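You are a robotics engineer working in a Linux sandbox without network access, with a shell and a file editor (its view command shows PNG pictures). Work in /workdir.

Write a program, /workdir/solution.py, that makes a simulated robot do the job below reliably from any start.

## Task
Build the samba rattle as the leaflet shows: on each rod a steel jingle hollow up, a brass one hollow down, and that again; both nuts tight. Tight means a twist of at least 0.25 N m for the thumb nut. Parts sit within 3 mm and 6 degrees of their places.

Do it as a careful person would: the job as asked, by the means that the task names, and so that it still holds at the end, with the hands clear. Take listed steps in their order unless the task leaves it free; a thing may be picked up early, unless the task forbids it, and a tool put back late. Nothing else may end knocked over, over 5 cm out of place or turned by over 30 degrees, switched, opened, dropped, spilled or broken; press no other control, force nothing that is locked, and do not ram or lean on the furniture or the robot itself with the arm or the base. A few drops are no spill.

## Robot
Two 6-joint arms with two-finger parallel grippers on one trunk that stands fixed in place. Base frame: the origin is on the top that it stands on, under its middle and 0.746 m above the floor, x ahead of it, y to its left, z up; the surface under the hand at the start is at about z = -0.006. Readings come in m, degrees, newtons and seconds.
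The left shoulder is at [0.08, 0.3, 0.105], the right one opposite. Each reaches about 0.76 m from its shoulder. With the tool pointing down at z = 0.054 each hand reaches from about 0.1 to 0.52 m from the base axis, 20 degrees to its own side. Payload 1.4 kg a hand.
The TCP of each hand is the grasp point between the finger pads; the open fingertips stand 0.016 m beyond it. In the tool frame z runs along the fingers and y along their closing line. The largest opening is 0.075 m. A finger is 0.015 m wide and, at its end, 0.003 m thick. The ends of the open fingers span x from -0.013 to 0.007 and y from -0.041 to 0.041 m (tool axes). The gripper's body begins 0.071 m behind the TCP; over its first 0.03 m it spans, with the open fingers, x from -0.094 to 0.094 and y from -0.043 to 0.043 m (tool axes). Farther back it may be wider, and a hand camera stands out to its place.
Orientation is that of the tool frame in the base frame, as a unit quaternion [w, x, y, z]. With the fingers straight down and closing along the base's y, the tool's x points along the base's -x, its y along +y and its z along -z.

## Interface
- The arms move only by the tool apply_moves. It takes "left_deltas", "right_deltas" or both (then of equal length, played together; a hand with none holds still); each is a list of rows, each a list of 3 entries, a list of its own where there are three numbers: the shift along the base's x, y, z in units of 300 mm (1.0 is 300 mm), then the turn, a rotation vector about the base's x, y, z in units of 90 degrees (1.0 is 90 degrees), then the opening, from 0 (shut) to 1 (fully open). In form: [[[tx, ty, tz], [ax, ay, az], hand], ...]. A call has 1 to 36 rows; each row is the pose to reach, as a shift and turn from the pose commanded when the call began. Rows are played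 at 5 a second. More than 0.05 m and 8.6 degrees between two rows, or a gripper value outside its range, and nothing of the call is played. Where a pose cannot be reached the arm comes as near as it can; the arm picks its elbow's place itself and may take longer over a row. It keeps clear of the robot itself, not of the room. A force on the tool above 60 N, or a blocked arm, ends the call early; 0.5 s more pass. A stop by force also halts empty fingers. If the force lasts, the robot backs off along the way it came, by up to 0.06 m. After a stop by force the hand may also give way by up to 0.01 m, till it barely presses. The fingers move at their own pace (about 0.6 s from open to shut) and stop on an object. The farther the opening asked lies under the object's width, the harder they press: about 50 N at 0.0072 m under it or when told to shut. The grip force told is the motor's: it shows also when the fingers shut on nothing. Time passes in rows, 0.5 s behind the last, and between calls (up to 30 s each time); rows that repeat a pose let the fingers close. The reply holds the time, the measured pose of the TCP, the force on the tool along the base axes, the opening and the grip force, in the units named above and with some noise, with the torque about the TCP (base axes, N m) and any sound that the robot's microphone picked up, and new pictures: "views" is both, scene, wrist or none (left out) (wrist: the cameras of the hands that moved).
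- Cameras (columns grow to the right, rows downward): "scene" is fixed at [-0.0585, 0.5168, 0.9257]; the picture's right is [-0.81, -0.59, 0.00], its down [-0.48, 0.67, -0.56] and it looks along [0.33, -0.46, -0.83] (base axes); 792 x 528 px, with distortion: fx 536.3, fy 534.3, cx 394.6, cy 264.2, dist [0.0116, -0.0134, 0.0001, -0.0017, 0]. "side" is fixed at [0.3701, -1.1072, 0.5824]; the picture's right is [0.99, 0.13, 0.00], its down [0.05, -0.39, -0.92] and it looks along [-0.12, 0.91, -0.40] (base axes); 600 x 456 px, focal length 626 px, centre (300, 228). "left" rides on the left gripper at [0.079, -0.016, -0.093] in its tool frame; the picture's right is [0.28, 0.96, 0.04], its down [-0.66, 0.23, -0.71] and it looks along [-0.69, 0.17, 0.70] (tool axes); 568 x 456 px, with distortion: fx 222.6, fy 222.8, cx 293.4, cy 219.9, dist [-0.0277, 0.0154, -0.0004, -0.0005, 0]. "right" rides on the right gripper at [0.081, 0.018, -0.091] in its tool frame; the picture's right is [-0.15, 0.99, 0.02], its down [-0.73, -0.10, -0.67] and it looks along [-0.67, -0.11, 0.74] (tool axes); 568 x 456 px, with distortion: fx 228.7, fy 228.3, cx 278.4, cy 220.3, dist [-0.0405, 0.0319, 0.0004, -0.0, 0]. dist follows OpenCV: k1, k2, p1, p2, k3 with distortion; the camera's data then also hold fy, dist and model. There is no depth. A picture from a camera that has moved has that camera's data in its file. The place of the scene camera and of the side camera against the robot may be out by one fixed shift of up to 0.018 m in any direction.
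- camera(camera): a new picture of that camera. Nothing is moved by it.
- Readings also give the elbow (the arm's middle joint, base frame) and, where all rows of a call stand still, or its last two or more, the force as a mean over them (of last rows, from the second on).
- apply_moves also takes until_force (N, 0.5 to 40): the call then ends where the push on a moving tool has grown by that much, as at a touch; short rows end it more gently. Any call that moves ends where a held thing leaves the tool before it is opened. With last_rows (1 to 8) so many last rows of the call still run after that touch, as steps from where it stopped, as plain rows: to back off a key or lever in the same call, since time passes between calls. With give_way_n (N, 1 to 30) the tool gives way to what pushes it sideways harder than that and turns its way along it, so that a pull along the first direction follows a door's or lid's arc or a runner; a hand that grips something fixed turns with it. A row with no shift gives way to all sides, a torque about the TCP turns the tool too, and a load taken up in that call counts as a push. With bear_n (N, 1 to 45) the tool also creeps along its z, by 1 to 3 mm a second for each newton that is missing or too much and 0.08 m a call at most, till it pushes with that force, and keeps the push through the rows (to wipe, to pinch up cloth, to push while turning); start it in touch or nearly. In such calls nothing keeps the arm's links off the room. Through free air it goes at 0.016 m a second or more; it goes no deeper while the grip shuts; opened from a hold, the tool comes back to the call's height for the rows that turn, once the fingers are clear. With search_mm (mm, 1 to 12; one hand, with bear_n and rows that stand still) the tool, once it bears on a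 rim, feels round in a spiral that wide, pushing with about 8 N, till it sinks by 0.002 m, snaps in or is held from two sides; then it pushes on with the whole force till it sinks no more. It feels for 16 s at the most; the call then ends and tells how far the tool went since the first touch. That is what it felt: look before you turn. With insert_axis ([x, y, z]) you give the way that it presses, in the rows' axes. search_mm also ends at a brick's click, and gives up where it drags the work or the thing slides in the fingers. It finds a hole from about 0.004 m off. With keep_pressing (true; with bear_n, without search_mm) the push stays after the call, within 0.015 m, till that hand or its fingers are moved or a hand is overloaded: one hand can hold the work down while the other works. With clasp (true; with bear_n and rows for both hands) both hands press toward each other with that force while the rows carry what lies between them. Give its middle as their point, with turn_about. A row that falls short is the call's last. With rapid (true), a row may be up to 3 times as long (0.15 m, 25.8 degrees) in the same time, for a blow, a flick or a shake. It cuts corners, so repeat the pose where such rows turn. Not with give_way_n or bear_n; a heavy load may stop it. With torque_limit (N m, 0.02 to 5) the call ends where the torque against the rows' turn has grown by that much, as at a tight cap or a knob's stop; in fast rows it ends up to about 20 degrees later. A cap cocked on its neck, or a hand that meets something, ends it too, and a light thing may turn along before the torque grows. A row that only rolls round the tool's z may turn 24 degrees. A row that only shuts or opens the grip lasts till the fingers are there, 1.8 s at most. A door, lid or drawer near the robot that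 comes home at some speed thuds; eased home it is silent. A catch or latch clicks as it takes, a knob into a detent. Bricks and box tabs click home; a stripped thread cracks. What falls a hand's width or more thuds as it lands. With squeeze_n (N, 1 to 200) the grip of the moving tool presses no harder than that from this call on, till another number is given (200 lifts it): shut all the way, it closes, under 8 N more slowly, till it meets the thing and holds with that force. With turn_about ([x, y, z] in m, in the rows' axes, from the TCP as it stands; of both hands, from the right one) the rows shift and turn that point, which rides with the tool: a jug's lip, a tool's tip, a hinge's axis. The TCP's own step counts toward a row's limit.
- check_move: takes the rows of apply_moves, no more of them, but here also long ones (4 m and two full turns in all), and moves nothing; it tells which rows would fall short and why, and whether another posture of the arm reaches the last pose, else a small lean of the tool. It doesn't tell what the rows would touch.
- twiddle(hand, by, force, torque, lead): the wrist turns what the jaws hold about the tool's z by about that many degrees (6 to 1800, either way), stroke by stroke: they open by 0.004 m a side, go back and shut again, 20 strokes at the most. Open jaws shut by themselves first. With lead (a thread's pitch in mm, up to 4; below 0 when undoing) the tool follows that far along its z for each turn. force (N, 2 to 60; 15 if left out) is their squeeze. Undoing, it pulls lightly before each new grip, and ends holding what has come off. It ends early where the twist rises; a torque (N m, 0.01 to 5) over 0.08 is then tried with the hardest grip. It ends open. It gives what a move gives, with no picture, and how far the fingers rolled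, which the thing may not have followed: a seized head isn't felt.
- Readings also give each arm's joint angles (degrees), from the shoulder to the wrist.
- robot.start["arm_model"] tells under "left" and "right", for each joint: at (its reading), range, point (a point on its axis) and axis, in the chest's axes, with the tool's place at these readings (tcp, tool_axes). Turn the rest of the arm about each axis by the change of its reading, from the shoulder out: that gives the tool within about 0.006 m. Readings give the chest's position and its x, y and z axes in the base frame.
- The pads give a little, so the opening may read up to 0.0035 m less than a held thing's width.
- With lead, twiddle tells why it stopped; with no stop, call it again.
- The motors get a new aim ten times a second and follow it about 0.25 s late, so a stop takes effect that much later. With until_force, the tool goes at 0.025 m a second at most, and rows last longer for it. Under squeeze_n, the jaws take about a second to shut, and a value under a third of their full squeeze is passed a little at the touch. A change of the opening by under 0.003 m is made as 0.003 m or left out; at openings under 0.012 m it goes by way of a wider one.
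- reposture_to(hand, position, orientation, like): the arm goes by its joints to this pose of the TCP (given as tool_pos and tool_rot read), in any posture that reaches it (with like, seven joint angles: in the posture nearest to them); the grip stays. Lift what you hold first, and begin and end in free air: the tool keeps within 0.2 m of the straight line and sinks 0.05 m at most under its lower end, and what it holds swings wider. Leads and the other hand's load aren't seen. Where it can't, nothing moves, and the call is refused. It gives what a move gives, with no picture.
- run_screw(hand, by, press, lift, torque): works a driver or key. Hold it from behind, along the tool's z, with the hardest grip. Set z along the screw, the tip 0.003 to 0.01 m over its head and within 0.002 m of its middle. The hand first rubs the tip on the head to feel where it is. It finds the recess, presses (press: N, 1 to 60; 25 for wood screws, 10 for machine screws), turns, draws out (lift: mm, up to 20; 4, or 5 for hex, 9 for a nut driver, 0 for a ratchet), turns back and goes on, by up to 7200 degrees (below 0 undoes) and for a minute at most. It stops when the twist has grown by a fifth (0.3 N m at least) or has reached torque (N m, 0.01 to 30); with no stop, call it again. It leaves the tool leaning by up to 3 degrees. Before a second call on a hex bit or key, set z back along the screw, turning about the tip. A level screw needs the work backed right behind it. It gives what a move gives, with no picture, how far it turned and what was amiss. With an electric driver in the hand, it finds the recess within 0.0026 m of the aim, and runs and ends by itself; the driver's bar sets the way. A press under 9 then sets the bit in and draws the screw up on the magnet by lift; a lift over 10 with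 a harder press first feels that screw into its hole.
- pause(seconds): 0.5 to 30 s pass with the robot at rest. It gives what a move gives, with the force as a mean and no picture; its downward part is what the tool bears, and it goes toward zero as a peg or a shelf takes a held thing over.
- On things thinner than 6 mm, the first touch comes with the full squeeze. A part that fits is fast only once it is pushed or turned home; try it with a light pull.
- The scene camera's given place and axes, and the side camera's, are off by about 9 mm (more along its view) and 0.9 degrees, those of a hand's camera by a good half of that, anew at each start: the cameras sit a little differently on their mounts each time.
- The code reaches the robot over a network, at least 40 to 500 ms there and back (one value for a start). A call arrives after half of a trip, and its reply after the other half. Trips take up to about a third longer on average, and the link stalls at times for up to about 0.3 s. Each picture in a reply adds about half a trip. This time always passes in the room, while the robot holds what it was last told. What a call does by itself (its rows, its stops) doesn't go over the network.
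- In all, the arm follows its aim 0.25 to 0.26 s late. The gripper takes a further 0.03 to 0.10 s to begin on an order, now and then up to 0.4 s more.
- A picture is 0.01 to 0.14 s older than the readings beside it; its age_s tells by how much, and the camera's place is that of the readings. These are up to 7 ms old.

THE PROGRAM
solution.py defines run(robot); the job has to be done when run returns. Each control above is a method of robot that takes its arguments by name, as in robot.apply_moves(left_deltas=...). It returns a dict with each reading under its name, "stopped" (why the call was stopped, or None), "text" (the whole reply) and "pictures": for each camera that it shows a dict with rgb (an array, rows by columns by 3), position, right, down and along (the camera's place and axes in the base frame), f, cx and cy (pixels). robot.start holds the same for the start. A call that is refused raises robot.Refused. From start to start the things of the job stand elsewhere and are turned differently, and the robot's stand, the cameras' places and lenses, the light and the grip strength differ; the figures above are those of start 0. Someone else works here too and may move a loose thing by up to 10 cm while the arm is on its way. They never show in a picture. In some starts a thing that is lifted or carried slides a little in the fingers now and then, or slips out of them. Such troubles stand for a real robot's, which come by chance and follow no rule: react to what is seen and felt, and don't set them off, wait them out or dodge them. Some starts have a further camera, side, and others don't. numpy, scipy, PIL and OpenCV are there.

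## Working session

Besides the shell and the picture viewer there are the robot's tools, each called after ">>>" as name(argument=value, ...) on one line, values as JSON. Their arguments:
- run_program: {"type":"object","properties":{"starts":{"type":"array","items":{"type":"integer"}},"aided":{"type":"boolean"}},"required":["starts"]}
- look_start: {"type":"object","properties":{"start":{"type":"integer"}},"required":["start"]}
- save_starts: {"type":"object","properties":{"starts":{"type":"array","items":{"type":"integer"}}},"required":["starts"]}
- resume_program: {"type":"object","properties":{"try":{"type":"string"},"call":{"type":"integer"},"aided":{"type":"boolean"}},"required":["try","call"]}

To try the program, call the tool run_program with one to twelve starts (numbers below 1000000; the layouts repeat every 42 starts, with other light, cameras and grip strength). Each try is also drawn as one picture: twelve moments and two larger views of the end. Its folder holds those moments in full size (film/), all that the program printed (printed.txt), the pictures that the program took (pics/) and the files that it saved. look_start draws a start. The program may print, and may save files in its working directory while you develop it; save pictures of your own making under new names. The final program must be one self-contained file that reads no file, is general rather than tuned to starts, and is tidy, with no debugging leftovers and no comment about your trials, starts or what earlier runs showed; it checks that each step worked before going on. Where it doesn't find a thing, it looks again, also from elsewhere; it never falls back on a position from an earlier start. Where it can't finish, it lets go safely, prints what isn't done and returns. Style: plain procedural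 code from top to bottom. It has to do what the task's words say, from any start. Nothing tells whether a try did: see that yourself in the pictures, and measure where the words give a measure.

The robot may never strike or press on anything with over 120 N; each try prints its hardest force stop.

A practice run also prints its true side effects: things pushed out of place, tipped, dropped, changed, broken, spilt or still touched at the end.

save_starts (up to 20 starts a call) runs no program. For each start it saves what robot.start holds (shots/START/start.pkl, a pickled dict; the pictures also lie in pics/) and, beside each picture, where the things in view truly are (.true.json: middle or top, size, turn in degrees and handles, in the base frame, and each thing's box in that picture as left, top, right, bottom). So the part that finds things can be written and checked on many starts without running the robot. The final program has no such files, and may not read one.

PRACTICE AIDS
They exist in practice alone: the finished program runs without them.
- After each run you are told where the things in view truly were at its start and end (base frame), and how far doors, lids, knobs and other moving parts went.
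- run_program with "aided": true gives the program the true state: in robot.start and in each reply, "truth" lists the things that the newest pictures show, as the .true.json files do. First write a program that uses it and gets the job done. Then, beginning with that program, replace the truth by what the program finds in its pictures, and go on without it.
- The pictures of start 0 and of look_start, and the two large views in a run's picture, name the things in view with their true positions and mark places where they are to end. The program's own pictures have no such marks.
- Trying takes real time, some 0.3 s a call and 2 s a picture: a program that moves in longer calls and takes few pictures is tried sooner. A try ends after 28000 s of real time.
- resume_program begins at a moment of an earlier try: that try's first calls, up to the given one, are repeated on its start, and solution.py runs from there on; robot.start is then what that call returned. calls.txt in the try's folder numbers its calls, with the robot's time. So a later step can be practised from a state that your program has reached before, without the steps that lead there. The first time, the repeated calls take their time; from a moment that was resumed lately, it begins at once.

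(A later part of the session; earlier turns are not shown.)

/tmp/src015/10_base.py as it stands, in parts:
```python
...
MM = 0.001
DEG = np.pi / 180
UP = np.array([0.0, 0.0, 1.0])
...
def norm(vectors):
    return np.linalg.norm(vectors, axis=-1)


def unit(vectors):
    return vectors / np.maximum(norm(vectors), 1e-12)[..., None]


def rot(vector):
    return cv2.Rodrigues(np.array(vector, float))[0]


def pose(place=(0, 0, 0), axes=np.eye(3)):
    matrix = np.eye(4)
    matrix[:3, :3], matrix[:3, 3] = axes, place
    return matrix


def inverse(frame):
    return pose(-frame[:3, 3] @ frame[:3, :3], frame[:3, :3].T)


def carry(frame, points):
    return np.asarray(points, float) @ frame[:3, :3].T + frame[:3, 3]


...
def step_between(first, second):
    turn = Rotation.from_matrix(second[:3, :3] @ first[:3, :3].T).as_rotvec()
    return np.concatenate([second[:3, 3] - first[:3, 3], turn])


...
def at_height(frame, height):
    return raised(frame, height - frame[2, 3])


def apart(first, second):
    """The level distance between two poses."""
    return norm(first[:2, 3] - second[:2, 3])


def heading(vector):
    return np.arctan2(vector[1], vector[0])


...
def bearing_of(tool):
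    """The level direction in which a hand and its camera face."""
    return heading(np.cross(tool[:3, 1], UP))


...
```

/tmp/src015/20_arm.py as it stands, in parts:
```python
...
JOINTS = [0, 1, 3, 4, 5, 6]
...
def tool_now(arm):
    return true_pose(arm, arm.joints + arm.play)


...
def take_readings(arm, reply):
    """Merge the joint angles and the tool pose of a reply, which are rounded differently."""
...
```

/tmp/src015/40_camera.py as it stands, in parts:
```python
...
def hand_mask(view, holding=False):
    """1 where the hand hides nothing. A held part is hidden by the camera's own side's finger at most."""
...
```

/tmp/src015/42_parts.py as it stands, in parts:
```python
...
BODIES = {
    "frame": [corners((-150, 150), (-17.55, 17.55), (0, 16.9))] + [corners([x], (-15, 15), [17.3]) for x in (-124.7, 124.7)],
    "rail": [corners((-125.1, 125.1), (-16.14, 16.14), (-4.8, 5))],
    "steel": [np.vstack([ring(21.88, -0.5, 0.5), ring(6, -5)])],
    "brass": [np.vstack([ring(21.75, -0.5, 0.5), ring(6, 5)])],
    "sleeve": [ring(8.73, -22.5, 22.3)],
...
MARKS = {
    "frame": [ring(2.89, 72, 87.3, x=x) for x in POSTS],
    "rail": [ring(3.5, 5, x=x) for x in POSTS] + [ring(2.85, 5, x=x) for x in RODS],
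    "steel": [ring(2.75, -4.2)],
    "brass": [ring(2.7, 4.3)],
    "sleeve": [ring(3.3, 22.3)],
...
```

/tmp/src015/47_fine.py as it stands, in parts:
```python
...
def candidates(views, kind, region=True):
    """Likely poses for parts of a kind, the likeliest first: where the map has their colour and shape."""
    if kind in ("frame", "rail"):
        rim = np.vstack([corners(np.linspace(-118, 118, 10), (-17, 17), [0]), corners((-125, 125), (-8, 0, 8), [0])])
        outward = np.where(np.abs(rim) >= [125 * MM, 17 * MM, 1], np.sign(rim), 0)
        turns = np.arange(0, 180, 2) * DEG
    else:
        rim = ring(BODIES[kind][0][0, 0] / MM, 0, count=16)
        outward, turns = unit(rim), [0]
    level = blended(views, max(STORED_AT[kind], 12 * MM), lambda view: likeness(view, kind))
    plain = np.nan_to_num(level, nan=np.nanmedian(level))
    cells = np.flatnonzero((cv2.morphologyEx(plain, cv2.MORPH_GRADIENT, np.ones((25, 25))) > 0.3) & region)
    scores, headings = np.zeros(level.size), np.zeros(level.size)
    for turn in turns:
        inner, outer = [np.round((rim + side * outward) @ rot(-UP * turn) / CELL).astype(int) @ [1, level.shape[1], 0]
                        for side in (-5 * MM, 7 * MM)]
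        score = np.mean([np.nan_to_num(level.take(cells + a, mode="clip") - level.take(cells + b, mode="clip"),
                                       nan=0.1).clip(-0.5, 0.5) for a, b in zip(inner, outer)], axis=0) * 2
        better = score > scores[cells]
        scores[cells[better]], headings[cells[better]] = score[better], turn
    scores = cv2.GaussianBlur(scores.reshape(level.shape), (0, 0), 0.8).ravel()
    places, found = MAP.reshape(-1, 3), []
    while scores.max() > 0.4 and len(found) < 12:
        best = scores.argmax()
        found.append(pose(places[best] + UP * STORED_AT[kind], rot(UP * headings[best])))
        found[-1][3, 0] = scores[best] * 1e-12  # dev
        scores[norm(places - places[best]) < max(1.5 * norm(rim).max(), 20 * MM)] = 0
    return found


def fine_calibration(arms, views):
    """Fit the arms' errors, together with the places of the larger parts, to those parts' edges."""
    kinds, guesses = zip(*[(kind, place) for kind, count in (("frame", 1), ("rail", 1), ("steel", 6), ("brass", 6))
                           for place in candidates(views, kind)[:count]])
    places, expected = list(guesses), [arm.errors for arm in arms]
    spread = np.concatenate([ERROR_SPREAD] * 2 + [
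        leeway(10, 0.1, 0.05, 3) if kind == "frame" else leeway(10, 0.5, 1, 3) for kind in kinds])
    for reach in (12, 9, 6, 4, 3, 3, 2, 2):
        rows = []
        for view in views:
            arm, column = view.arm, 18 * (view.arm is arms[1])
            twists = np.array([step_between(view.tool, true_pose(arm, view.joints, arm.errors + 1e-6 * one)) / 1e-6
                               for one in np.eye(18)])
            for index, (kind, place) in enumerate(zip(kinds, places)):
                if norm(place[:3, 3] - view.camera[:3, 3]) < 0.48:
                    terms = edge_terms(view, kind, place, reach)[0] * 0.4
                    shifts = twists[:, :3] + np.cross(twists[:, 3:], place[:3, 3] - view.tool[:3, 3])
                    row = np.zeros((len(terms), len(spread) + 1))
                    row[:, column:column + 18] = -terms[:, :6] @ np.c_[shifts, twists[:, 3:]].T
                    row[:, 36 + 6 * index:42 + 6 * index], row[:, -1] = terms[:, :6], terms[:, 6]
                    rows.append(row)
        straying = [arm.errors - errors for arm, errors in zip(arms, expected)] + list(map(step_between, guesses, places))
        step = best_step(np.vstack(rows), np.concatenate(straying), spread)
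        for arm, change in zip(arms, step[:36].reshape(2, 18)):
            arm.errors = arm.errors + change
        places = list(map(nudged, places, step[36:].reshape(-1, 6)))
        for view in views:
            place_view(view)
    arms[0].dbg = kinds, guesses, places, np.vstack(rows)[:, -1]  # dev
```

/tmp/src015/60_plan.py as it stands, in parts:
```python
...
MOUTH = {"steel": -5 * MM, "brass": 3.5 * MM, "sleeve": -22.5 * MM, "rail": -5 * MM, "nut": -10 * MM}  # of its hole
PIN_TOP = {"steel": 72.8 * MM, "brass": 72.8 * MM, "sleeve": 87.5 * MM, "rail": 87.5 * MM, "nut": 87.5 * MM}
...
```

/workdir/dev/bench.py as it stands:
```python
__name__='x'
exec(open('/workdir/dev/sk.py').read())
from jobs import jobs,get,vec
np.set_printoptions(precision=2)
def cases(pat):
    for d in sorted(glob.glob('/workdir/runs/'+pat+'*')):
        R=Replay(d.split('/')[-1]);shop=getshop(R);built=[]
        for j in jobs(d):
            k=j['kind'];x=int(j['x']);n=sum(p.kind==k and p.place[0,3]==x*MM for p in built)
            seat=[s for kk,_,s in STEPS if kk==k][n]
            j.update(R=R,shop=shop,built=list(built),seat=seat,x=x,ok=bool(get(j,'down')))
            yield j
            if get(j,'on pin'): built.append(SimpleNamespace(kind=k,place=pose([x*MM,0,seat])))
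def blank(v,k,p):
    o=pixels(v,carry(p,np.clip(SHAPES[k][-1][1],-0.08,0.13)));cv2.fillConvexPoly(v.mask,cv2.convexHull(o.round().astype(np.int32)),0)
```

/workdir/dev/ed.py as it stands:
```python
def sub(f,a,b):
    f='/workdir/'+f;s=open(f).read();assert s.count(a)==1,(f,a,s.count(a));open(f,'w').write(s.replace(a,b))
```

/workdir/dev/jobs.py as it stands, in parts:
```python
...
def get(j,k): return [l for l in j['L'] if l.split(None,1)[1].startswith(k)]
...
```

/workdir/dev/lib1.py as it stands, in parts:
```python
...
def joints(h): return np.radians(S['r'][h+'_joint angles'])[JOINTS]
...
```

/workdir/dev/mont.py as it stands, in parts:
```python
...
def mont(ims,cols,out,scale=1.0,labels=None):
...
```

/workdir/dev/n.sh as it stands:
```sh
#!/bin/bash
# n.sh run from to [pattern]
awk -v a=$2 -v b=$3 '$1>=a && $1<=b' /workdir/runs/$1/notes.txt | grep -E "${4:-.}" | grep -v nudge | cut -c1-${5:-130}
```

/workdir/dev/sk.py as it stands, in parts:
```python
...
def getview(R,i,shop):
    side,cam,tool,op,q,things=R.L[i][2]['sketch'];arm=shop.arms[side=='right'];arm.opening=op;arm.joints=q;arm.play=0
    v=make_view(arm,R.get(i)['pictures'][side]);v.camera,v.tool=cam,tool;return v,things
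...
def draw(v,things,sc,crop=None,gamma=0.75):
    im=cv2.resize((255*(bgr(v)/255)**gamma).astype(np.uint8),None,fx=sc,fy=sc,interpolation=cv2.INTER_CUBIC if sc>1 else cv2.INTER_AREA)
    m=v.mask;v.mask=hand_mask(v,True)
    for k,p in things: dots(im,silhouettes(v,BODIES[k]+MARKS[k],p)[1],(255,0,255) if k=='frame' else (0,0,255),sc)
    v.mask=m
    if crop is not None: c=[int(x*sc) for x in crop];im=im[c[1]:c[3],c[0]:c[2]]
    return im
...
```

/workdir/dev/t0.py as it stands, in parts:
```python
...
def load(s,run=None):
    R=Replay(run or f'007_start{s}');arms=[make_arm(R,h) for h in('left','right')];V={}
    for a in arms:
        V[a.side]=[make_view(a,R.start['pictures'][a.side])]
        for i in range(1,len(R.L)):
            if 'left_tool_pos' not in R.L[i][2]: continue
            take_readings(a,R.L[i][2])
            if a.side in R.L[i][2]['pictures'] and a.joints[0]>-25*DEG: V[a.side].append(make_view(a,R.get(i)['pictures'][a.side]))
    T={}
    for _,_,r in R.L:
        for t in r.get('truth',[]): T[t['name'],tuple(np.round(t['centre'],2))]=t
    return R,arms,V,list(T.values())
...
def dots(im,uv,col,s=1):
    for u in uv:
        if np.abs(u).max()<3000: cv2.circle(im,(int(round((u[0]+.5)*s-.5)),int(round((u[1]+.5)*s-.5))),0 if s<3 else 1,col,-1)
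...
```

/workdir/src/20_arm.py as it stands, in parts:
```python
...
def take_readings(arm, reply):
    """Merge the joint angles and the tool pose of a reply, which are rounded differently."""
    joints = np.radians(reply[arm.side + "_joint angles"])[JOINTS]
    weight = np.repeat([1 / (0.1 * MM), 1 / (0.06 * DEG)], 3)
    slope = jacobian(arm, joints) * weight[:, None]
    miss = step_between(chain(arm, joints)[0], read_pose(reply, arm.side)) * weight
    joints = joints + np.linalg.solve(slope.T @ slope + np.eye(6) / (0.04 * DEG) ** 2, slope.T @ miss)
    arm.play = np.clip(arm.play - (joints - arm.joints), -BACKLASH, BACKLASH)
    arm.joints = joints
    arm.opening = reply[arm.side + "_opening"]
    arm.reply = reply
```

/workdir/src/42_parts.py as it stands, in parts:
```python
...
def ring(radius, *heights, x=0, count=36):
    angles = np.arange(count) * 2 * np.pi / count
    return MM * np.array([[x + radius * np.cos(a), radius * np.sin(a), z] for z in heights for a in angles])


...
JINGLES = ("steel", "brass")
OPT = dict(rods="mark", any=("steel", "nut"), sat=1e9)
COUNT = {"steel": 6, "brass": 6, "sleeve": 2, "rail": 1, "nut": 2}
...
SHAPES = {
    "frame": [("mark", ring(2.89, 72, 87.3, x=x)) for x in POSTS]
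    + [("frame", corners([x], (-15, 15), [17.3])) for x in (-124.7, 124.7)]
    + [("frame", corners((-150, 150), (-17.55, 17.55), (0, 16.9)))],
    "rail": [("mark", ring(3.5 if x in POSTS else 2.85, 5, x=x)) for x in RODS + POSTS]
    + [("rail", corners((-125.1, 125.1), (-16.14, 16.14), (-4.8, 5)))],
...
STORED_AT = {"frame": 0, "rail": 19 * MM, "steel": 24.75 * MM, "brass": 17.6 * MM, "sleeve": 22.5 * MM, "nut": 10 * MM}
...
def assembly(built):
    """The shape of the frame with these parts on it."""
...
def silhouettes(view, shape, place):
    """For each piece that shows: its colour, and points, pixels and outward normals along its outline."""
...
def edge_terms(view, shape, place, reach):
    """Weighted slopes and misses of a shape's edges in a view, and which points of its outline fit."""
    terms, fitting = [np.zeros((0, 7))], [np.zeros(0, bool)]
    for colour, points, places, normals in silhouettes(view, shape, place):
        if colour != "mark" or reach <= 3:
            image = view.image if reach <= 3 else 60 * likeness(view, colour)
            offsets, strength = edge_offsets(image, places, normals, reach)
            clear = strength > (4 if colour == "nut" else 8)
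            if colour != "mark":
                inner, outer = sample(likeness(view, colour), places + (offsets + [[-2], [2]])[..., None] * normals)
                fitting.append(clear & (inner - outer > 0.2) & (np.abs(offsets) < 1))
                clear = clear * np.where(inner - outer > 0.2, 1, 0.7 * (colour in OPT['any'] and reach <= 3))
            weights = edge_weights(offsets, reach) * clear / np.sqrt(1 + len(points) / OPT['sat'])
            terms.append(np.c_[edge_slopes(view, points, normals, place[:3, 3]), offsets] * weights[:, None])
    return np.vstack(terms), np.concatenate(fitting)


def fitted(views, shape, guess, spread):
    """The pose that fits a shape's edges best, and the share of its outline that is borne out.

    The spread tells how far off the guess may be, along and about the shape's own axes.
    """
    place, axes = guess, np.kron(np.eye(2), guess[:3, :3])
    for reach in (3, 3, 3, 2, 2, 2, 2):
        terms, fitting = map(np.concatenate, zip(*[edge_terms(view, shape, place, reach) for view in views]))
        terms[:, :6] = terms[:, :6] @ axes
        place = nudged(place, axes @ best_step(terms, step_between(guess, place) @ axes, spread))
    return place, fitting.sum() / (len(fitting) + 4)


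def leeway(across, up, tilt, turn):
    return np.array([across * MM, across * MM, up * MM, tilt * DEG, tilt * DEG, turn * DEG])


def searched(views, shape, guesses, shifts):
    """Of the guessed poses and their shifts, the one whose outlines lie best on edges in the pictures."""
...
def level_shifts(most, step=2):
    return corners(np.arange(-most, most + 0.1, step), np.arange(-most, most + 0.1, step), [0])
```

```bash
cd /workdir && python3 - <<'E'
exec(open('dev/ed.py').read())
sub('src/47_fine.py','ring(BODIES[kind][0][0, 0] / MM, 0, count=16)','ring(SHAPES[kind][-1][1][0, 0] / MM, 0, count=16)')
sub('src/47_fine.py','edge_terms(view, kind, place, reach)','edge_terms(view, SHAPES[kind], place, reach)')
sub('dev/sk.py',"for k,p in things: dots(im,silhouettes(v,BODIES[k]+MARKS[k],p)[1],(255,0,255) if k=='frame' else (0,0,255),sc)","""for k,p in things:
        for c,_,uv,_ in silhouettes(v,SHAPES[k] if isinstance(k,str) else assembly(k),p): dots(im,uv,(0,0,255) if isinstance(k,str) and k!='frame' else (255,0,255),sc)""")
E
dev/n.sh 015_start5 1018 1114;python3 dev/sk.py 015_start5 4 1.2 140,30,440,300 1019-1114
```

```text
1018 frame [ 1.89 -0.28 -0.56  0.02  0.04 -0.44] 0.44
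1018 on pin [-1.05  0.33  1.75  0.24 -0.24 -0.01] 0.82
1018 PLAN sleeve -106 left (12, 0.11, 0.0)
1021 part [-2.26 -0.91  0.94  0.05 -0.07  0.44] 0.89
1025 part [-0.72  0.   -0.17  0.07 -0.12  0.34] 0.9
1030 gripped 16.9 47.4 [3.73 0.   7.33]
1034 held [-4.72  0.56  3.65 -0.34 -5.84  0.06] 6.0 0.58
1034 frame [-0.45 -0.04  0.13  0.02  0.    0.12] 0.45
1036 held [-4.82  0.28  1.01 -0.01  0.85 -0.06] 3.5 0.57
1036 frame [ 0.29 -0.17 -0.03  0.06 -0.    0.01] 0.46
1036 miss [  0.02   0.47 -20.42] -0.0
1045 held [-4.22  0.19  0.35  0.01 -0.05 -0.07] 3.3 0.62
1045 frame [-0.69  0.42  0.15  0.01 -0.   -0.29] 0.46
1045 miss [ 0.73 -3.23  1.12] -0.0
1054 held [-6.47  0.88  5.63 -0.42 -3.54  0.  ] 0.3 0.78
1054 frame [-0.04 -0.3   0.28  0.01 -0.02  0.05] 0.46
1054 miss [-0.79 -1.61  2.12] -0.0
1063 held [-7.19  1.19  6.65 -0.26 -3.18 -0.04] 3.2 0.65
1063 frame [-0.51  0.32  0.05  0.02  0.02  0.1 ] 0.45
1063 miss [-0.57  0.29  2.21] -0.0
1069 held [-7.51  1.18  6.94 -0.29 -2.36 -0.05] 5.1 0.63
1069 frame [ 0.21  0.18 -0.11  0.03  0.01 -0.04] 0.42
1069 sunk [ 0.22 -1.69  1.29] [0.2, 0.3, 2.2]
1071 held [-11.8    1.5   10.39   0.67   9.05  -0.39] 13.4 0.5
1071 frame [ 0.5  -0.19  0.17  0.04 -0.   -0.05] 0.4
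1071 miss [-2.31  0.29  7.97] -0.0
1080 held [-12.04   2.24  10.81   1.53   9.49  -0.66] 16.3 0.6
1080 frame [-0.31 -0.03  0.09  0.01  0.04 -0.03] 0.4
1080 miss [ 0.05 -2.38  0.83] -0.0
1089 held [-12.51   2.54  11.32   2.2    9.82  -0.88] 19.3 0.53
1089 frame [-0.25  0.29  0.16  0.01  0.09 -0.  ] 0.38
1089 miss [-0.14 -1.17  0.7 ] -0.0
1098 held [-12.92   2.64  11.88   2.34  10.66  -0.91] 19.9 0.54
1098 frame [ 0.17  0.13  0.19  0.    0.08 -0.07] 0.37
1098 miss [-0.42 -0.84  0.31] -0.0
1103 held [-12.88   2.62  11.7    2.26  10.21  -0.91] 20.6 0.52
1103 frame [-0.25 -0.52  0.23  0.01  0.03  0.08] 0.4
1103 sunk [ 0.89 -0.76  6.86] [-0.6, 1.6, 0.0]
1104 down [ 1.06 -1.2   9.13] [2.5, -1.2, 10.6]
1106 down [ 0.98 -3.83 25.02] [2.7, -1.5, 6.3]
1108 down [ 0.34 -3.38 25.45] [2.6, -1.2, 8.0]
1110 down [ 1.5  -5.38 34.83] [0.9, -0.2, 1.0]
1114 frame [ 0.07 -1.76  0.29  0.01  0.05  0.47] 0.32
1114 on pin [ 1.98  1.35 -3.16  0.14 -0.45 -0.01] 0.16
1114 checkpoint
1114 PLAN rail 0 right (12, 0.04, 0.05)
```

View /tmp/a.png

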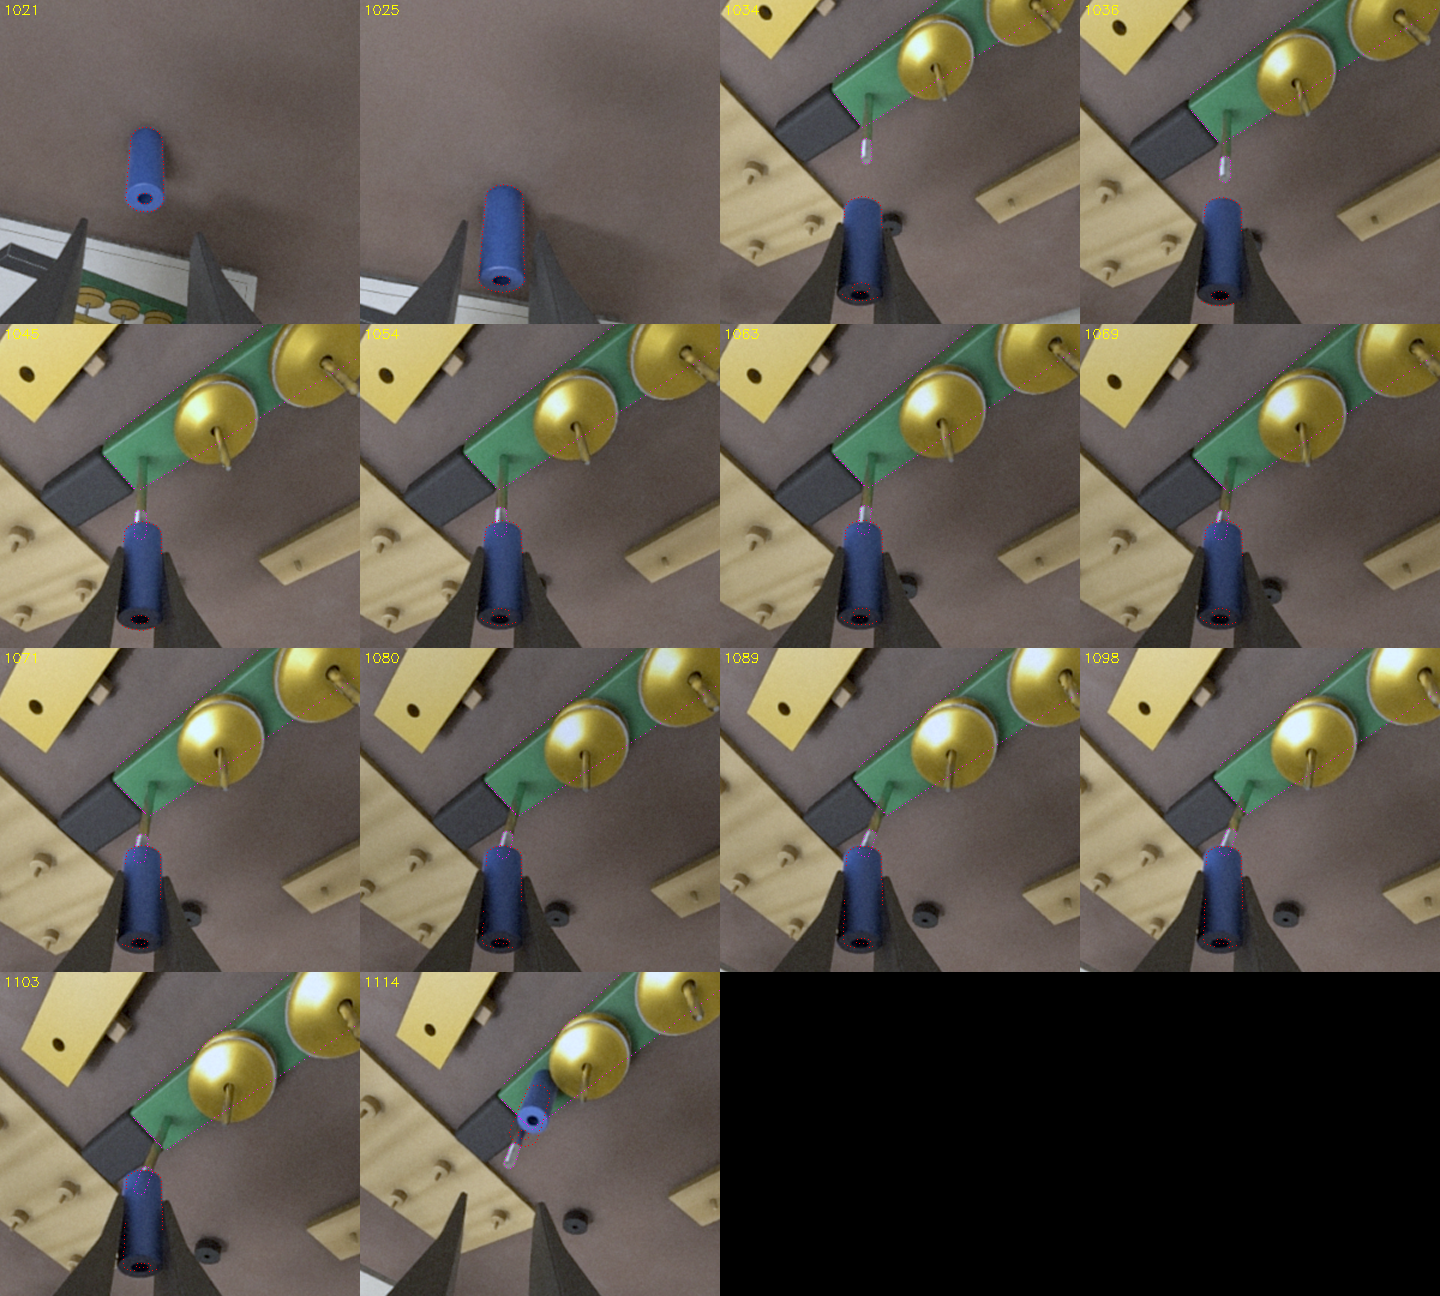

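```bash
cd /workdir && python3 - <<'E'
exec(open('dev/ed.py').read())
sub('src/42_parts.py'," / np.sqrt(1 + len(points) / OPT['sat'])","")
sub('src/42_parts.py',"""        terms[:, :6] = terms[:, :6] @ axes
""","""        terms[:, :6] = terms[:, :6] @ axes
        terms = terms * OPT['trust']
""")
sub('src/42_parts.py',"sat=1e9","trust=1")
E
cat > /tmp/b2.py <<'E'
exec(open('/workdir/dev/bench.py').read())
import itertools
V=[dict(trust=t,zs=zs,nom=nom,sl=sl) for t,zs,nom,sl in [(1,1.5,0,.5),(.3,.4,0,.3),(.3,.4,1,.3),(.3,.2,1,.3),(.3,.2,1,.05),(.3,.2,1,1),(.2,.2,1,.5),(.3,.2,0,.3)]]
E=[[] for _ in V];M=[]
for j in cases('015'):
    if not j['ok'] or j['kind']=='rail' or (j['run'][-1],j['call'])==('5',1018): continue
    k=j['kind'];R=j['R']
    ip=int(get(j,'part')[-1].split()[0]);vp,th=getview(R,ip,j['shop']);old=th[0][1]
    ig=int(get(j,'gripped')[0].split()[0]);arm=vp.arm;arm.play=np.zeros(6);arm.joints=np.radians(R.L[ip-12][2][arm.side+'_joint angles'])[JOINTS]
    for c in range(ip-12,ig+1):
        if 'left_tool_pos' in R.L[c][2]: before=tool_now(arm);take_readings(arm,R.L[c][2])
    tool=tool_now(arm);drift=step_between(before,tool)[:3]@tool[:3,:3]/MM;j3a=arm.joints[2]/DEG
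    i=int(get(j,'sunk')[-1].split()[0]);out=[]
    lo=min([p for p in j['shop'].loose if p.kind==k],key=lambda p:apart(p.place,old))
    for n,o in enumerate(V):
        OPT.update(o)
        z=lo.place[2,3]
        if o['nom']: z=STORED_AT[k]+8*MM*(z>STORED_AT[k]+4*MM)
        g=searched([vp],SHAPES[k],[pose([*old[:2,3],z],rot(UP*heading(old[:3,0])))],level_shifts(4,1));pl,s0=fitted([vp],SHAPES[k],g,leeway(3,o['zs'],2 if k in JINGLES else .2,15 if k=='nut' else 2))
        first=inverse(tool)@pose(pl[:3,3],rot(UP*bearing_of(tool)));first[1,3]=0
        v,th=getview(R,i,j['shop']);fr=th[1][1];inner=SimpleNamespace(**{**vars(v),'mask':hand_mask(v,True)})
        across=unit(np.cross(first[:3,3]-arm.mount[:3,3],[0,1,0]))
        g=searched([inner],SHAPES[k],[v.tool@first@pose(axes=rot([0,t*DEG,0])) for t in (0,-4,4,-8,8,-12,12)],np.arange(-8,8.1,.5)[:,None]*MM*(v.tool[:3,:3]@across))
        sl=o['sl']*MM+0.5*max(0,norm(step_between(v.tool@first,g)[:3])-MM)
        held,s1=fitted([inner],SHAPES[k],g,np.array([sl,.2*MM,sl,.5*DEG,3*DEG,(15 if k=='nut' else .5)*DEG]))
        blank(v,k,held);sh=assembly(j['built']);g=searched([v],sh,[at_height(fr,0)],level_shifts(6,1));p,s=fitted([v],sh,g,leeway(2,.5,.15,1))
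        e=(carry(p,[j['x']*MM,0,PIN_TOP[k]])-carry(held,UP*MOUTH[k]))@rot(UP*bearing_of(v.tool))/MM
        E[n].append([*e[:2],s,j['pitch'],list(COUNT).index(k)]);out.append(e[0])
    print(j['run'][9:],i,k,j['pitch'],np.array(out).round(1),round((lo.place[2,3]-STORED_AT[k])/MM,1),drift.round(1),round(j3a),round(v.joints[2]/DEG),round(len(get(j,'nudge'))/len(get(j,'miss')),1))
for o,e in zip(V,E): e=np.array(e);print(o,e.mean(0)[:2],e.std(0)[:2],e[e[:,3]>10].mean(0)[:1],e[e[:,3]>10].std(0)[:1],np.array([e[e[:,4]==k,0].mean() for k in (0,1,2,4)]))
E
time python3 /tmp/b2.py > /tmp/o.txt; awk '$4>=12 || NR%4==0 || NR>66' /tmp/o.txt | sed 's/0 /  /g;s/  */ /g' >/dev/null; awk '$4>=12 || NR%5==0 || NR>66' /tmp/o.txt
```

```text
Traceback (most recent call last):
  File "/tmp/b2.py", line 9, in <module>
    ig=int(get(j,'gripped')[0].split()[0]);arm=vp.arm;arm.play=np.zeros(6);arm.joints=np.radians(R.L[ip-12][2][arm.side+'_joint angles'])[JOINTS]
                                                                                                 ~~~~~~~~~~~~~^^^^^^^^^^^^^^^^^^^^^^^^^^
KeyError: 'left_joint angles'

real	0m0.573s
user	0m0.698s
sys	0m0.058s
```

```bash
cd /workdir && sed -i "s/;arm.joints=np.radians(R.L\[ip-12\]\[2\]\[arm.side+'_joint angles'\])\[JOINTS\]//" /tmp/b2.py && time python3 /tmp/b2.py > /tmp/o.txt; awk '$4>=12 || NR%5==0 || NR>66' /tmp/o.txt
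```

```text
0 237 brass 12 [ 1.60  0.50  0.70  0.60  0.60  0.80  0.50  0.40] -0.2 [-1.90  0.10  0.30] 135 62 3.7
0 266 brass 6 [ 0.50 -0.50 -0.70 -0.70 -0.90 -0.60 -0.80 -0.60] 0.2 [-0.30 -0.20 -0.20] 145 48 4.0
1 198 brass 12 [ 0.40 -0.60 -0.70 -0.80 -0.80 -0.80 -0.90 -0.60] 0.1 [ 0.00 -0.00  0.10] 121 51 1.3
1 255 brass 18 [-0.50 -2.40 -2.00 -2.00 -2.10 -1.90 -2.00 -2.50] -0.3 [ 0.40 -0.10 -0.20] 108 43 4.3
1 421 brass 6 [ 0.80 -0.20 -0.50 -0.60 -0.60 -0.40 -0.60 -0.30] 0.4 [-0.70 -0.10  0.00] 133 57 5.5
1 467 brass 12 [ 0.70 -1.50  0.00 -0.00 -0.00 -0.00 -0.10 -1.50] -1.4 [-0.10 -0.00 -0.10] 101 56 2.0
2 185 brass 12 [ 0.60  0.50  0.60  0.60  0.60  0.60  0.80  0.50] -0.1 [-0.20  0.30 -0.00] 138 45 0.5
2 322 brass 18 [ 1.90  2.60  2.40  2.30  2.30  2.20  2.60  2.50] 0.2 [-1.50  0.20  0.20] 128 42 4.8
2 399 steel 6 [ 0.70  2.00  1.60  1.80  1.40  1.70  1.70  2.20] 0.4 [-0.10  0.00 -0.10] 105 93 1.0
2 433 brass 12 [ 0.20 -0.00 -0.40 -0.40 -0.40 -0.40 -0.30 -0.00] 0.2 [-0.10  0.00 -0.10] 137 49 3.5
2 490 brass 18 [ 2.30  1.50  2.00  1.90  1.90  1.70  2.00  1.40] -0.4 [-0.30  0.20 -0.10] 128 25 4.0
2 553 sleeve 0 [ 1.20  1.20  0.90  0.90  0.90  0.90  0.80  1.20] 1.0 [-0.00  0.30 -0.20] 93 98 2.7
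3 127 steel 12 [ 0.70 -0.50 -0.70 -0.90 -0.80 -0.70 -0.90 -0.60] 0.2 [ 0.20  0.00  0.10] 132 34 6.2
3 272 brass 6 [ 0.60 -0.10  0.10 -0.00 -0.10  0.00  0.10 -0.10] -0.2 [-0.10  0.00  0.20] 62 95 5.3
3 455 steel 12 [ 0.60 -0.50 -0.00 -0.10 -0.10  0.20 -0.10 -0.60] -0.6 [-0.30 -0.00  0.10] 113 49 1.4
3 483 brass 0 [ 1.30  0.70  0.30  0.30  0.20  0.40  0.30  0.70] 0.5 [ 0.20 -0.00 -0.10] 54 77 2.5
3 712 sleeve 18 [-0.90 -0.50 -0.30 -0.30 -0.30 -0.10  0.20 -0.50] -0.3 [-0.40  0.10  0.00] 52 84 2.7
3 1036 nut 12 [ 1.00  0.10  0.20  0.10  0.10  0.00 -0.00  0.80] -0.1 [-0.10 -0.10 -0.00] 110 57 2.5
4 194 brass 6 [ 0.20 -0.20 -0.80 -0.90 -0.90 -0.70 -0.90 -0.30] 0.8 [-0.20  0.00 -0.10] 136 56 4.2
4 239 brass 12 [ 1.40  0.90  0.60  0.60  0.50  0.90  0.50  0.90] 0.6 [-1.10 -0.20  0.30] 109 47 2.7
5 178 brass 12 [-0.10 -4.00 -3.20 -3.30 -3.20 -3.20 -3.30 -4.10] -0.5 [ 0.00 -0.90 -0.00] 148 55 2.7
5 690 brass 18 [-0.30 -2.20 -2.70 -2.90 -2.90 -2.80 -2.90 -2.30] 0.4 [-0.40  0.50  0.20] 127 54 4.8
5 874 steel 0 [ 0.30  0.40  0.20  0.30  0.10  0.40  0.10  0.40] 0.2 [-1.20  0.20 -1.10] 88 56 6.4
5 982 brass 12 [ 1.50  1.20  0.70  0.60  0.70  0.60  0.70  1.20] 0.5 [-0.40  0.30  0.40] 53 98 3.3
5 1199 nut 0 [ 0.00  0.10  1.30  1.30  1.60  1.10  1.30  0.10] -0.6 [ 0.10 -0.00 -0.20] 74 76 4.3
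{'trust': 1, 'zs': 1.5, 'nom': 0, 'sl': 0.5} [ 0.83 -0.04] [ 0.68  0.44] [ 0.69] [ 0.88] [ 0.90  0.75  0.70  1.01]
{'trust': 0.3, 'zs': 0.4, 'nom': 0, 'sl': 0.3} [ 0.40 -0.02] [ 1.24  0.42] [-0.30] [ 1.59] [ 0.87 -0.17  0.91  0.15]
{'trust': 0.3, 'zs': 0.4, 'nom': 1, 'sl': 0.3} [ 0.34 -0.03] [ 1.11  0.42] [-0.18] [ 1.45] [ 0.74 -0.18  0.77  0.36]
{'trust': 0.3, 'zs': 0.2, 'nom': 1, 'sl': 0.3} [ 0.31 -0.03] [ 1.14  0.42] [-0.25] [ 1.46] [ 0.73 -0.24  0.76  0.34]
{'trust': 0.3, 'zs': 0.2, 'nom': 1, 'sl': 0.05} [ 0.25 -0.03] [ 1.16  0.41] [-0.24] [ 1.46] [ 0.60 -0.29  0.81  0.48]
{'trust': 0.3, 'zs': 0.2, 'nom': 1, 'sl': 1} [ 0.38 -0.03] [ 1.07  0.42] [-0.17] [ 1.42] [ 0.80 -0.13  0.75  0.29]
{'trust': 0.2, 'zs': 0.2, 'nom': 1, 'sl': 0.5} [ 0.34 -0.03] [ 1.16  0.43] [-0.20] [ 1.52] [ 0.72 -0.19  0.87  0.42]
{'trust': 0.3, 'zs': 0.2, 'nom': 0, 'sl': 0.3} [ 0.37 -0.02] [ 1.27  0.42] [-0.33] [ 1.61] [ 0.86 -0.23  0.73  0.31]
real	0m58.215s
user	0m57.536s
sys	0m0.145s
```

```bash
cd /workdir && python3 - <<'E'
s=open('/tmp/b2.py').read()
s=s.replace(s.split('\n')[2],"V=[dict(t=t,zs=zs,nom=1,sl=sl,ys=ys,fz=fz,ft=ft) for t,zs,sl,ys,fz,ft in [(1,1.5,.5,.2,.5,.1),(1,1.5,2,.5,.5,.1),(1,1.5,2,.1,.5,.1),(1,.3,.5,.2,.5,.1),(.3,.4,.5,.2,.5,.1),(1,1.5,.5,.2,1,.3),(1,1.5,.5,.2,.5,.03),(1,1.5,.2,.2,.5,.1),(1,1.5,.5,.05,.5,.1)]]")
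s=s.replace("OPT.update(o)","OPT['trust']=o['t']").replace("sl,.2*MM,sl","sl,o['ys']*MM,sl").replace("blank(v,k,held);","blank(v,k,held);OPT['trust']=1;").replace("leeway(2,.5,.15,1)","leeway(2,o['fz'],o['ft'],1)")
open('/tmp/b2.py','w').write(s)
E
python3 /tmp/b2.py > /tmp/o.txt; awk '$4>=18 || $3=="sleeve" || $3=="nut" || NR>66' /tmp/o.txt
```

```text
1 255 brass 18 [-0.50 -0.90 -0.70 -1.30 -1.90 -0.60 -0.50 -0.40 -0.30] -0.3 [ 0.40 -0.10 -0.20] 108 43 4.3
2 322 brass 18 [ 2.10  1.20  1.30  2.00  1.90  1.50  2.20  2.20  2.00] 0.2 [-1.50  0.20  0.20] 128 42 4.8
2 490 brass 18 [ 2.80  0.90  1.80  2.00  1.70  2.10  2.90  2.80  2.60] -0.4 [-0.30  0.20 -0.10] 128 25 4.0
2 517 sleeve 6 [ 1.00  0.80  0.90  0.90  0.90  1.00  0.90  1.10  1.10] -0.7 [-0.10  0.00 -0.10] 73 62 3.0
2 553 sleeve 0 [ 1.20  1.00  1.10  1.30  1.60  1.30  1.20  1.40  1.30] 1.0 [-0.00  0.30 -0.20] 93 98 2.7
3 623 sleeve 6 [ 1.30  1.30  1.50  1.10  1.10  1.10  1.20  1.20  1.30] 0.4 [ 0.20  0.00  0.80] 69 95 4.5
3 712 sleeve 18 [-0.90 -2.30 -2.20 -0.80 -0.20 -1.00 -0.70 -0.80 -0.70] -0.3 [-0.40  0.10  0.00] 52 84 2.7
3 1036 nut 12 [ 1.00  0.70  0.70  0.70  0.10  1.10  1.00  1.10  1.00] -0.1 [-0.10 -0.10 -0.00] 110 57 2.5
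3 1067 nut 0 [ 1.00  1.00  1.00 -0.20 -0.60  1.30  0.80  1.00  1.00] 0.2 [ 0.00 -0.00  0.10] 151 92 3.0
5 690 brass 18 [-0.40 -1.20 -1.30 -1.70 -2.50 -0.20 -0.50 -0.40 -0.50] 0.4 [-0.40  0.50  0.20] 127 54 4.8
5 1013 sleeve 0 [ 0.90  0.70  0.90  0.70  0.50  0.80  1.10  1.00  1.00] 0.7 [-0.10  0.30 -0.10] 124 81 4.0
5 1199 nut 0 [ 0.00 -0.10 -0.00  0.60  1.30  0.20 -0.10  0.10  0.00] -0.6 [ 0.10 -0.00 -0.20] 74 76 4.3
5 1272 nut 0 [ 3.90  1.00  0.80  0.20  0.50  3.90  3.90  4.20  3.90] 0.2 [-0.30  0.30 -0.20] 65 83 5.7
{'t': 1, 'zs': 1.5, 'nom': 1, 'sl': 0.5, 'ys': 0.2, 'fz': 0.5, 'ft': 0.1} [ 0.88 -0.03] [ 0.79  0.42] [ 0.73] [ 0.93] [ 0.93  0.78  0.72  1.47]
{'t': 1, 'zs': 1.5, 'nom': 1, 'sl': 2, 'ys': 0.5, 'fz': 0.5, 'ft': 0.1} [ 0.55 -0.03] [ 0.72  0.45] [ 0.23] [ 1.01] [ 0.69  0.41  0.33  0.65]
{'t': 1, 'zs': 1.5, 'nom': 1, 'sl': 2, 'ys': 0.1, 'fz': 0.5, 'ft': 0.1} [ 0.79 -0.03] [ 0.75  0.40] [ 0.56] [ 1.12] [ 0.96  0.69  0.44  0.65]
{'t': 1, 'zs': 0.3, 'nom': 1, 'sl': 0.5, 'ys': 0.2, 'fz': 0.5, 'ft': 0.1} [ 0.53  0.00] [ 0.90  0.45] [ 0.13] [ 1.21] [ 0.90  0.13  0.62  0.30]
{'t': 0.3, 'zs': 0.4, 'nom': 1, 'sl': 0.5, 'ys': 0.2, 'fz': 0.5, 'ft': 0.1} [ 0.32 -0.04] [ 1.05  0.40] [-0.20] [ 1.33] [ 0.76 -0.25  0.76  0.33]
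{'t': 1, 'zs': 1.5, 'nom': 1, 'sl': 0.5, 'ys': 0.2, 'fz': 1, 'ft': 0.3} [ 0.85 -0.06] [ 0.77  0.48] [ 0.70] [ 0.83] [ 0.89  0.73  0.64  1.61]
{'t': 1, 'zs': 1.5, 'nom': 1, 'sl': 0.5, 'ys': 0.2, 'fz': 0.5, 'ft': 0.03} [ 0.89 -0.01] [ 0.80  0.41] [ 0.74] [ 0.96] [ 0.95  0.79  0.74  1.39]
{'t': 1, 'zs': 1.5, 'nom': 1, 'sl': 0.2, 'ys': 0.2, 'fz': 0.5, 'ft': 0.1} [ 0.93 -0.03] [ 0.82  0.42] [ 0.78] [ 0.93] [ 0.96  0.83  0.78  1.58]
{'t': 1, 'zs': 1.5, 'nom': 1, 'sl': 0.5, 'ys': 0.05, 'fz': 0.5, 'ft': 0.1} [ 0.97 -0.04] [ 0.77  0.38] [ 0.84] [ 0.89] [ 1.03  0.86  0.78  1.50]
```

```bash
cd /workdir && dev/n.sh 015_start3 729 790; dev/n.sh 015_start3 790 1014 "sunk|frame|down|on pin" | grep -v find;python3 dev/sk.py 015_start3 3 0.9 740-765
```

```text
729 frame [-2.09 -3.48  0.38 -0.01 -0.02  0.82] 0.3
729 on pin [-1.02 -1.08  2.63  0.74 -0.48  0.02] 0.83
729 checkpoint
729 PLAN rail 0 left (6, 0.01, 0.08)
735 part [-0.04  1.13 -0.59  0.07 -0.01  0.25] 0.95
738 part [-2.18 -0.28  0.21 -0.07  0.04 -0.31] 0.89
740 gripped 31.6 51.7 [-0.3   0.    6.79]
744 held [-0.28  0.15  0.21  0.04  0.04  0.76] 4.2 0.87
746 held [-0.28  0.18  0.25  0.08  0.1   0.7 ] 0.3 0.89
746 frame [ 1.29 -2.39 -0.4  -0.1  -0.07  0.63] 0.21
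749 held [-0.49  0.22  0.34  0.49  0.11  0.69] 0.5 0.76
749 miss [-0.3  -1.31 -6.19] 0.37
757 held [ 0.24  0.05 -0.24  1.01  0.15  0.59] 1.4 0.8
757 miss [ 0.06 -0.62  0.91] -0.36
762 held [-0.26  0.19  0.2   0.69  0.08  0.66] 1.0 0.78
762 miss [-0.25  0.45  0.97] -0.13
764 held [-0.52  0.23  0.37  0.62  0.11  0.66] 1.1 0.82
764 sunk [-1.28 -0.53  0.05] [-1.1, 1.8, 1.9]
766 held [0.06 0.18 0.12 0.32 0.05 0.7 ] 0.7 0.77
766 miss [-0.31  0.74  0.13] -0.08
768 held [ 0.18  0.1  -0.1   0.3   0.13  0.67] 0.7 0.79
768 miss [ 0.42 -0.28 -0.09] -0.12
770 held [ 0.21  0.1  -0.13  0.26  0.1   0.65] 0.9 0.77
770 sunk [ 0.06  0.15 -0.51] [-1.4, 1.9, 1.6]
772 held [ 0.24  0.06 -0.23  0.91  0.14  0.56] 1.3 0.79
772 miss [0.02 1.58 0.72] -0.13
777 held [0.15 0.14 0.01 0.31 0.01 0.68] 0.7 0.77
777 miss [-0.18  0.4   0.69] -0.14
779 held [ 0.15  0.14 -0.01  0.3  -0.06  0.66] 0.7 0.78
779 sunk [-0.44 -1.08 -0.38] [-1.0, 1.3, 1.8]
781 held [ 0.16  0.11 -0.1   0.81 -0.04  0.59] 0.9 0.77
781 miss [-1.43  0.06 -0.25] -0.16
787 held [ 0.23  0.07 -0.21  0.5   0.01  0.58] 1.1 0.75
787 miss [ 0.26 -0.1   0.76] 0.02
789 held [ 0.23  0.08 -0.16  0.27  0.02  0.61] 1.1 0.77
789 sunk [-1.34 -0.13 -0.1 ] [-0.8, 2.4, 3.8]
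805 sunk [ 0.27 -0.1  -0.56] [-2.0, 2.6, 0.0]
814 sunk [ 2.59 -0.26 -0.89] [-2.6, 3.4, 1.2]
829 sunk [-3.39 -0.32 -0.54] [0.0, 0.3, 3.6]
842 sunk [ 1.65 -0.05 -1.44] [-0.7, 1.4, 0.3]
852 sunk [-0.52  0.01 -0.17] [-3.9, 5.7, 0.0]
864 sunk [ 4.15 -0.05 -0.81] [-1.1, 0.8, 0.7]
873 sunk [-4.6  -0.68 -0.23] [-2.3, 2.4, 1.5]
881 sunk [2.59 0.4  2.34] [-0.6, 1.0, -0.3]
893 sunk [-4.71 -1.08 -0.49] [-3.1, 3.0, -0.2]
977 frame [ 1.23  2.46  0.12  0.08 -0.12 -0.57] 0.3
984 sunk [-0.36  0.17  0.14] [-1.6, -3.0, 3.3]
1002 sunk [-0.5   0.33  0.27] [-2.5, -2.2, 2.2]
1009 sunk [ 2.28 -0.75  9.93] [-0.6, -0.5, -0.1]
1010 down [-0.29  1.47 23.08] [-0.1, 0.4, 2.3]
1014 frame [-1.01 -1.1   0.1   0.    0.02 -0.07] 0.13
1014 on pin [ 0.98 -0.15  0.23  0.4  -0.81  0.1 ] 0.81
```

View /tmp/a.png

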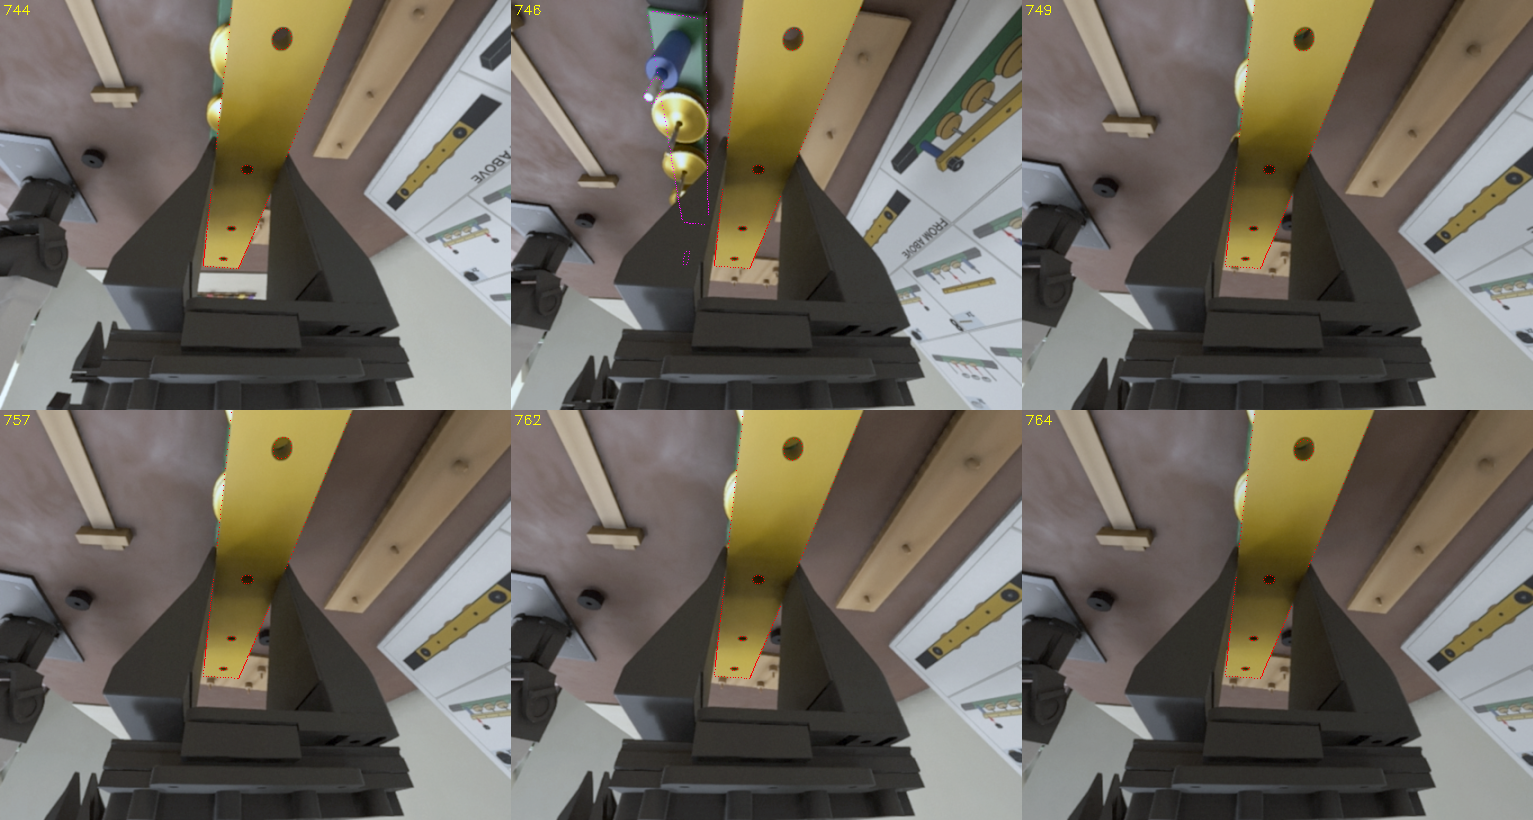

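```bash
cd /workdir && cat > /tmp/b3.py <<'E'
exec(open('/workdir/dev/bench.py').read())
ims=[]
def show(p): return (p[:3,3]/MM).round(1),round(heading(p[:3,0])/DEG,2)
for j in cases('015'):
    if not get(j,'held'): continue
    if j['kind']=='rail' or (j['run'][-1],j['call']) in(('5',183),('1',464),('4',447)):
      for l in get(j,'frame')[:1 if j['kind']=='rail' else 4]:
        i=int(l.split()[0]);v,th=getview(j['R'],i,j['shop']);held,fr=th[0][1],th[1][1];blank(v,j['kind'],held)
        sh=assembly(j['built']);g=searched([v],sh,[at_height(fr,0)],level_shifts(8,1));p,s=fitted([v],sh,g,leeway(2,.5,.1,1))
        print(j['run'],i,'old',*show(fr),'new',*show(p),round(s,2));
        if l==get(j,'frame')[0]: ims.append(draw(v,[(j['built'],p)],1.2,[100,0,400,260]))
      if j['kind']=='rail':
        i=int(get(j,'sunk')[-1].split()[0]);v,th=getview(j['R'],i,j['shop']);print('   rail at',*show(th[0][1]),j['ok'])
mont(ims,4,'/tmp/a.png',1)
E
python3 /tmp/b3.py; grep "find frame" runs/015_start[345]/notes.txt
```

```text
015_start2 593 old [ 327.90   92.00    0.40] 96.48 new [ 327.80   92.10    0.40] 96.61 0.57
   rail at [ 327.10   91.00   83.40] 96.52 True
015_start3 746 old [302.70 -39.00  -0.40] 94.73 new [302.10 -37.60  -0.40] 94.37 0.43
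   rail at [304.20 -43.50  92.60] -85.2 False
015_start3 977 old [304.00 -36.50   0.10] 94.16 new [304.10 -36.80  -0.00] 94.1 0.66
   rail at [303.50 -38.90  82.70] 94.08 True
015_start4 467 old [ 319.00   93.60    0.10] 79.99 new [ 319.00   95.30    0.00] 79.71 0.49
015_start4 469 old [ 318.10   92.90    0.20] 80.03 new [ 318.50   94.60    0.30] 80.1 0.37
015_start4 471 old [318.60  93.70  -0.00] 80.23 new [ 318.90   94.80    0.10] 80.21 0.33
015_start4 480 old [318.40  94.70  -0.20] 80.19 new [ 318.70   93.50    0.50] 80.14 0.39
015_start5 205 old [ 355.10  109.50    0.00] 78.91 new [ 353.90  107.90    1.70] 78.91 0.75
015_start5 207 old [354.90 111.60  -0.50] 78.58 new [ 351.60  105.30    3.20] 78.37 0.7
015_start5 216 old [ 355.30  112.20    0.40] 78.3 new [ 352.30  107.00    3.50] 78.17 0.7
015_start5 225 old [ 356.90  113.60    0.60] 78.48 new [ 353.90  108.00    3.60] 78.31 0.68
015_start5 1135 old [ 317.10   32.40    0.20] 78.71 new [316.90  31.40  -0.20] 78.7 0.39
   rail at [ 316.60   32.20   84.20] 78.76 True
runs/015_start3/notes.txt:55 find frame [311.17 -46.83  -0.06] 0 0.6
runs/015_start3/notes.txt:963 find frame [303.24 -37.46   0.34] 0 0.36
runs/015_start4/notes.txt:55 find frame [323.31  98.88  -0.07] 0 0.69
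runs/015_start4/notes.txt:313 find frame [320.51  93.8   -0.34] 0 0.42
runs/015_start4/notes.txt:380 find frame [320.04  93.91   0.14] 0 0.45
runs/015_start4/notes.txt:447 find frame [320.12  93.85   0.04] 0 0.47
runs/015_start4/notes.txt:914 find frame [317.6  109.6   -0.19] 0 0.42
runs/015_start5/notes.txt:55 find frame [362.8  113.86   0.04] 0 0.68
runs/015_start5/notes.txt:603 find frame [317.55  37.88  -0.6 ] 0 0.45
```

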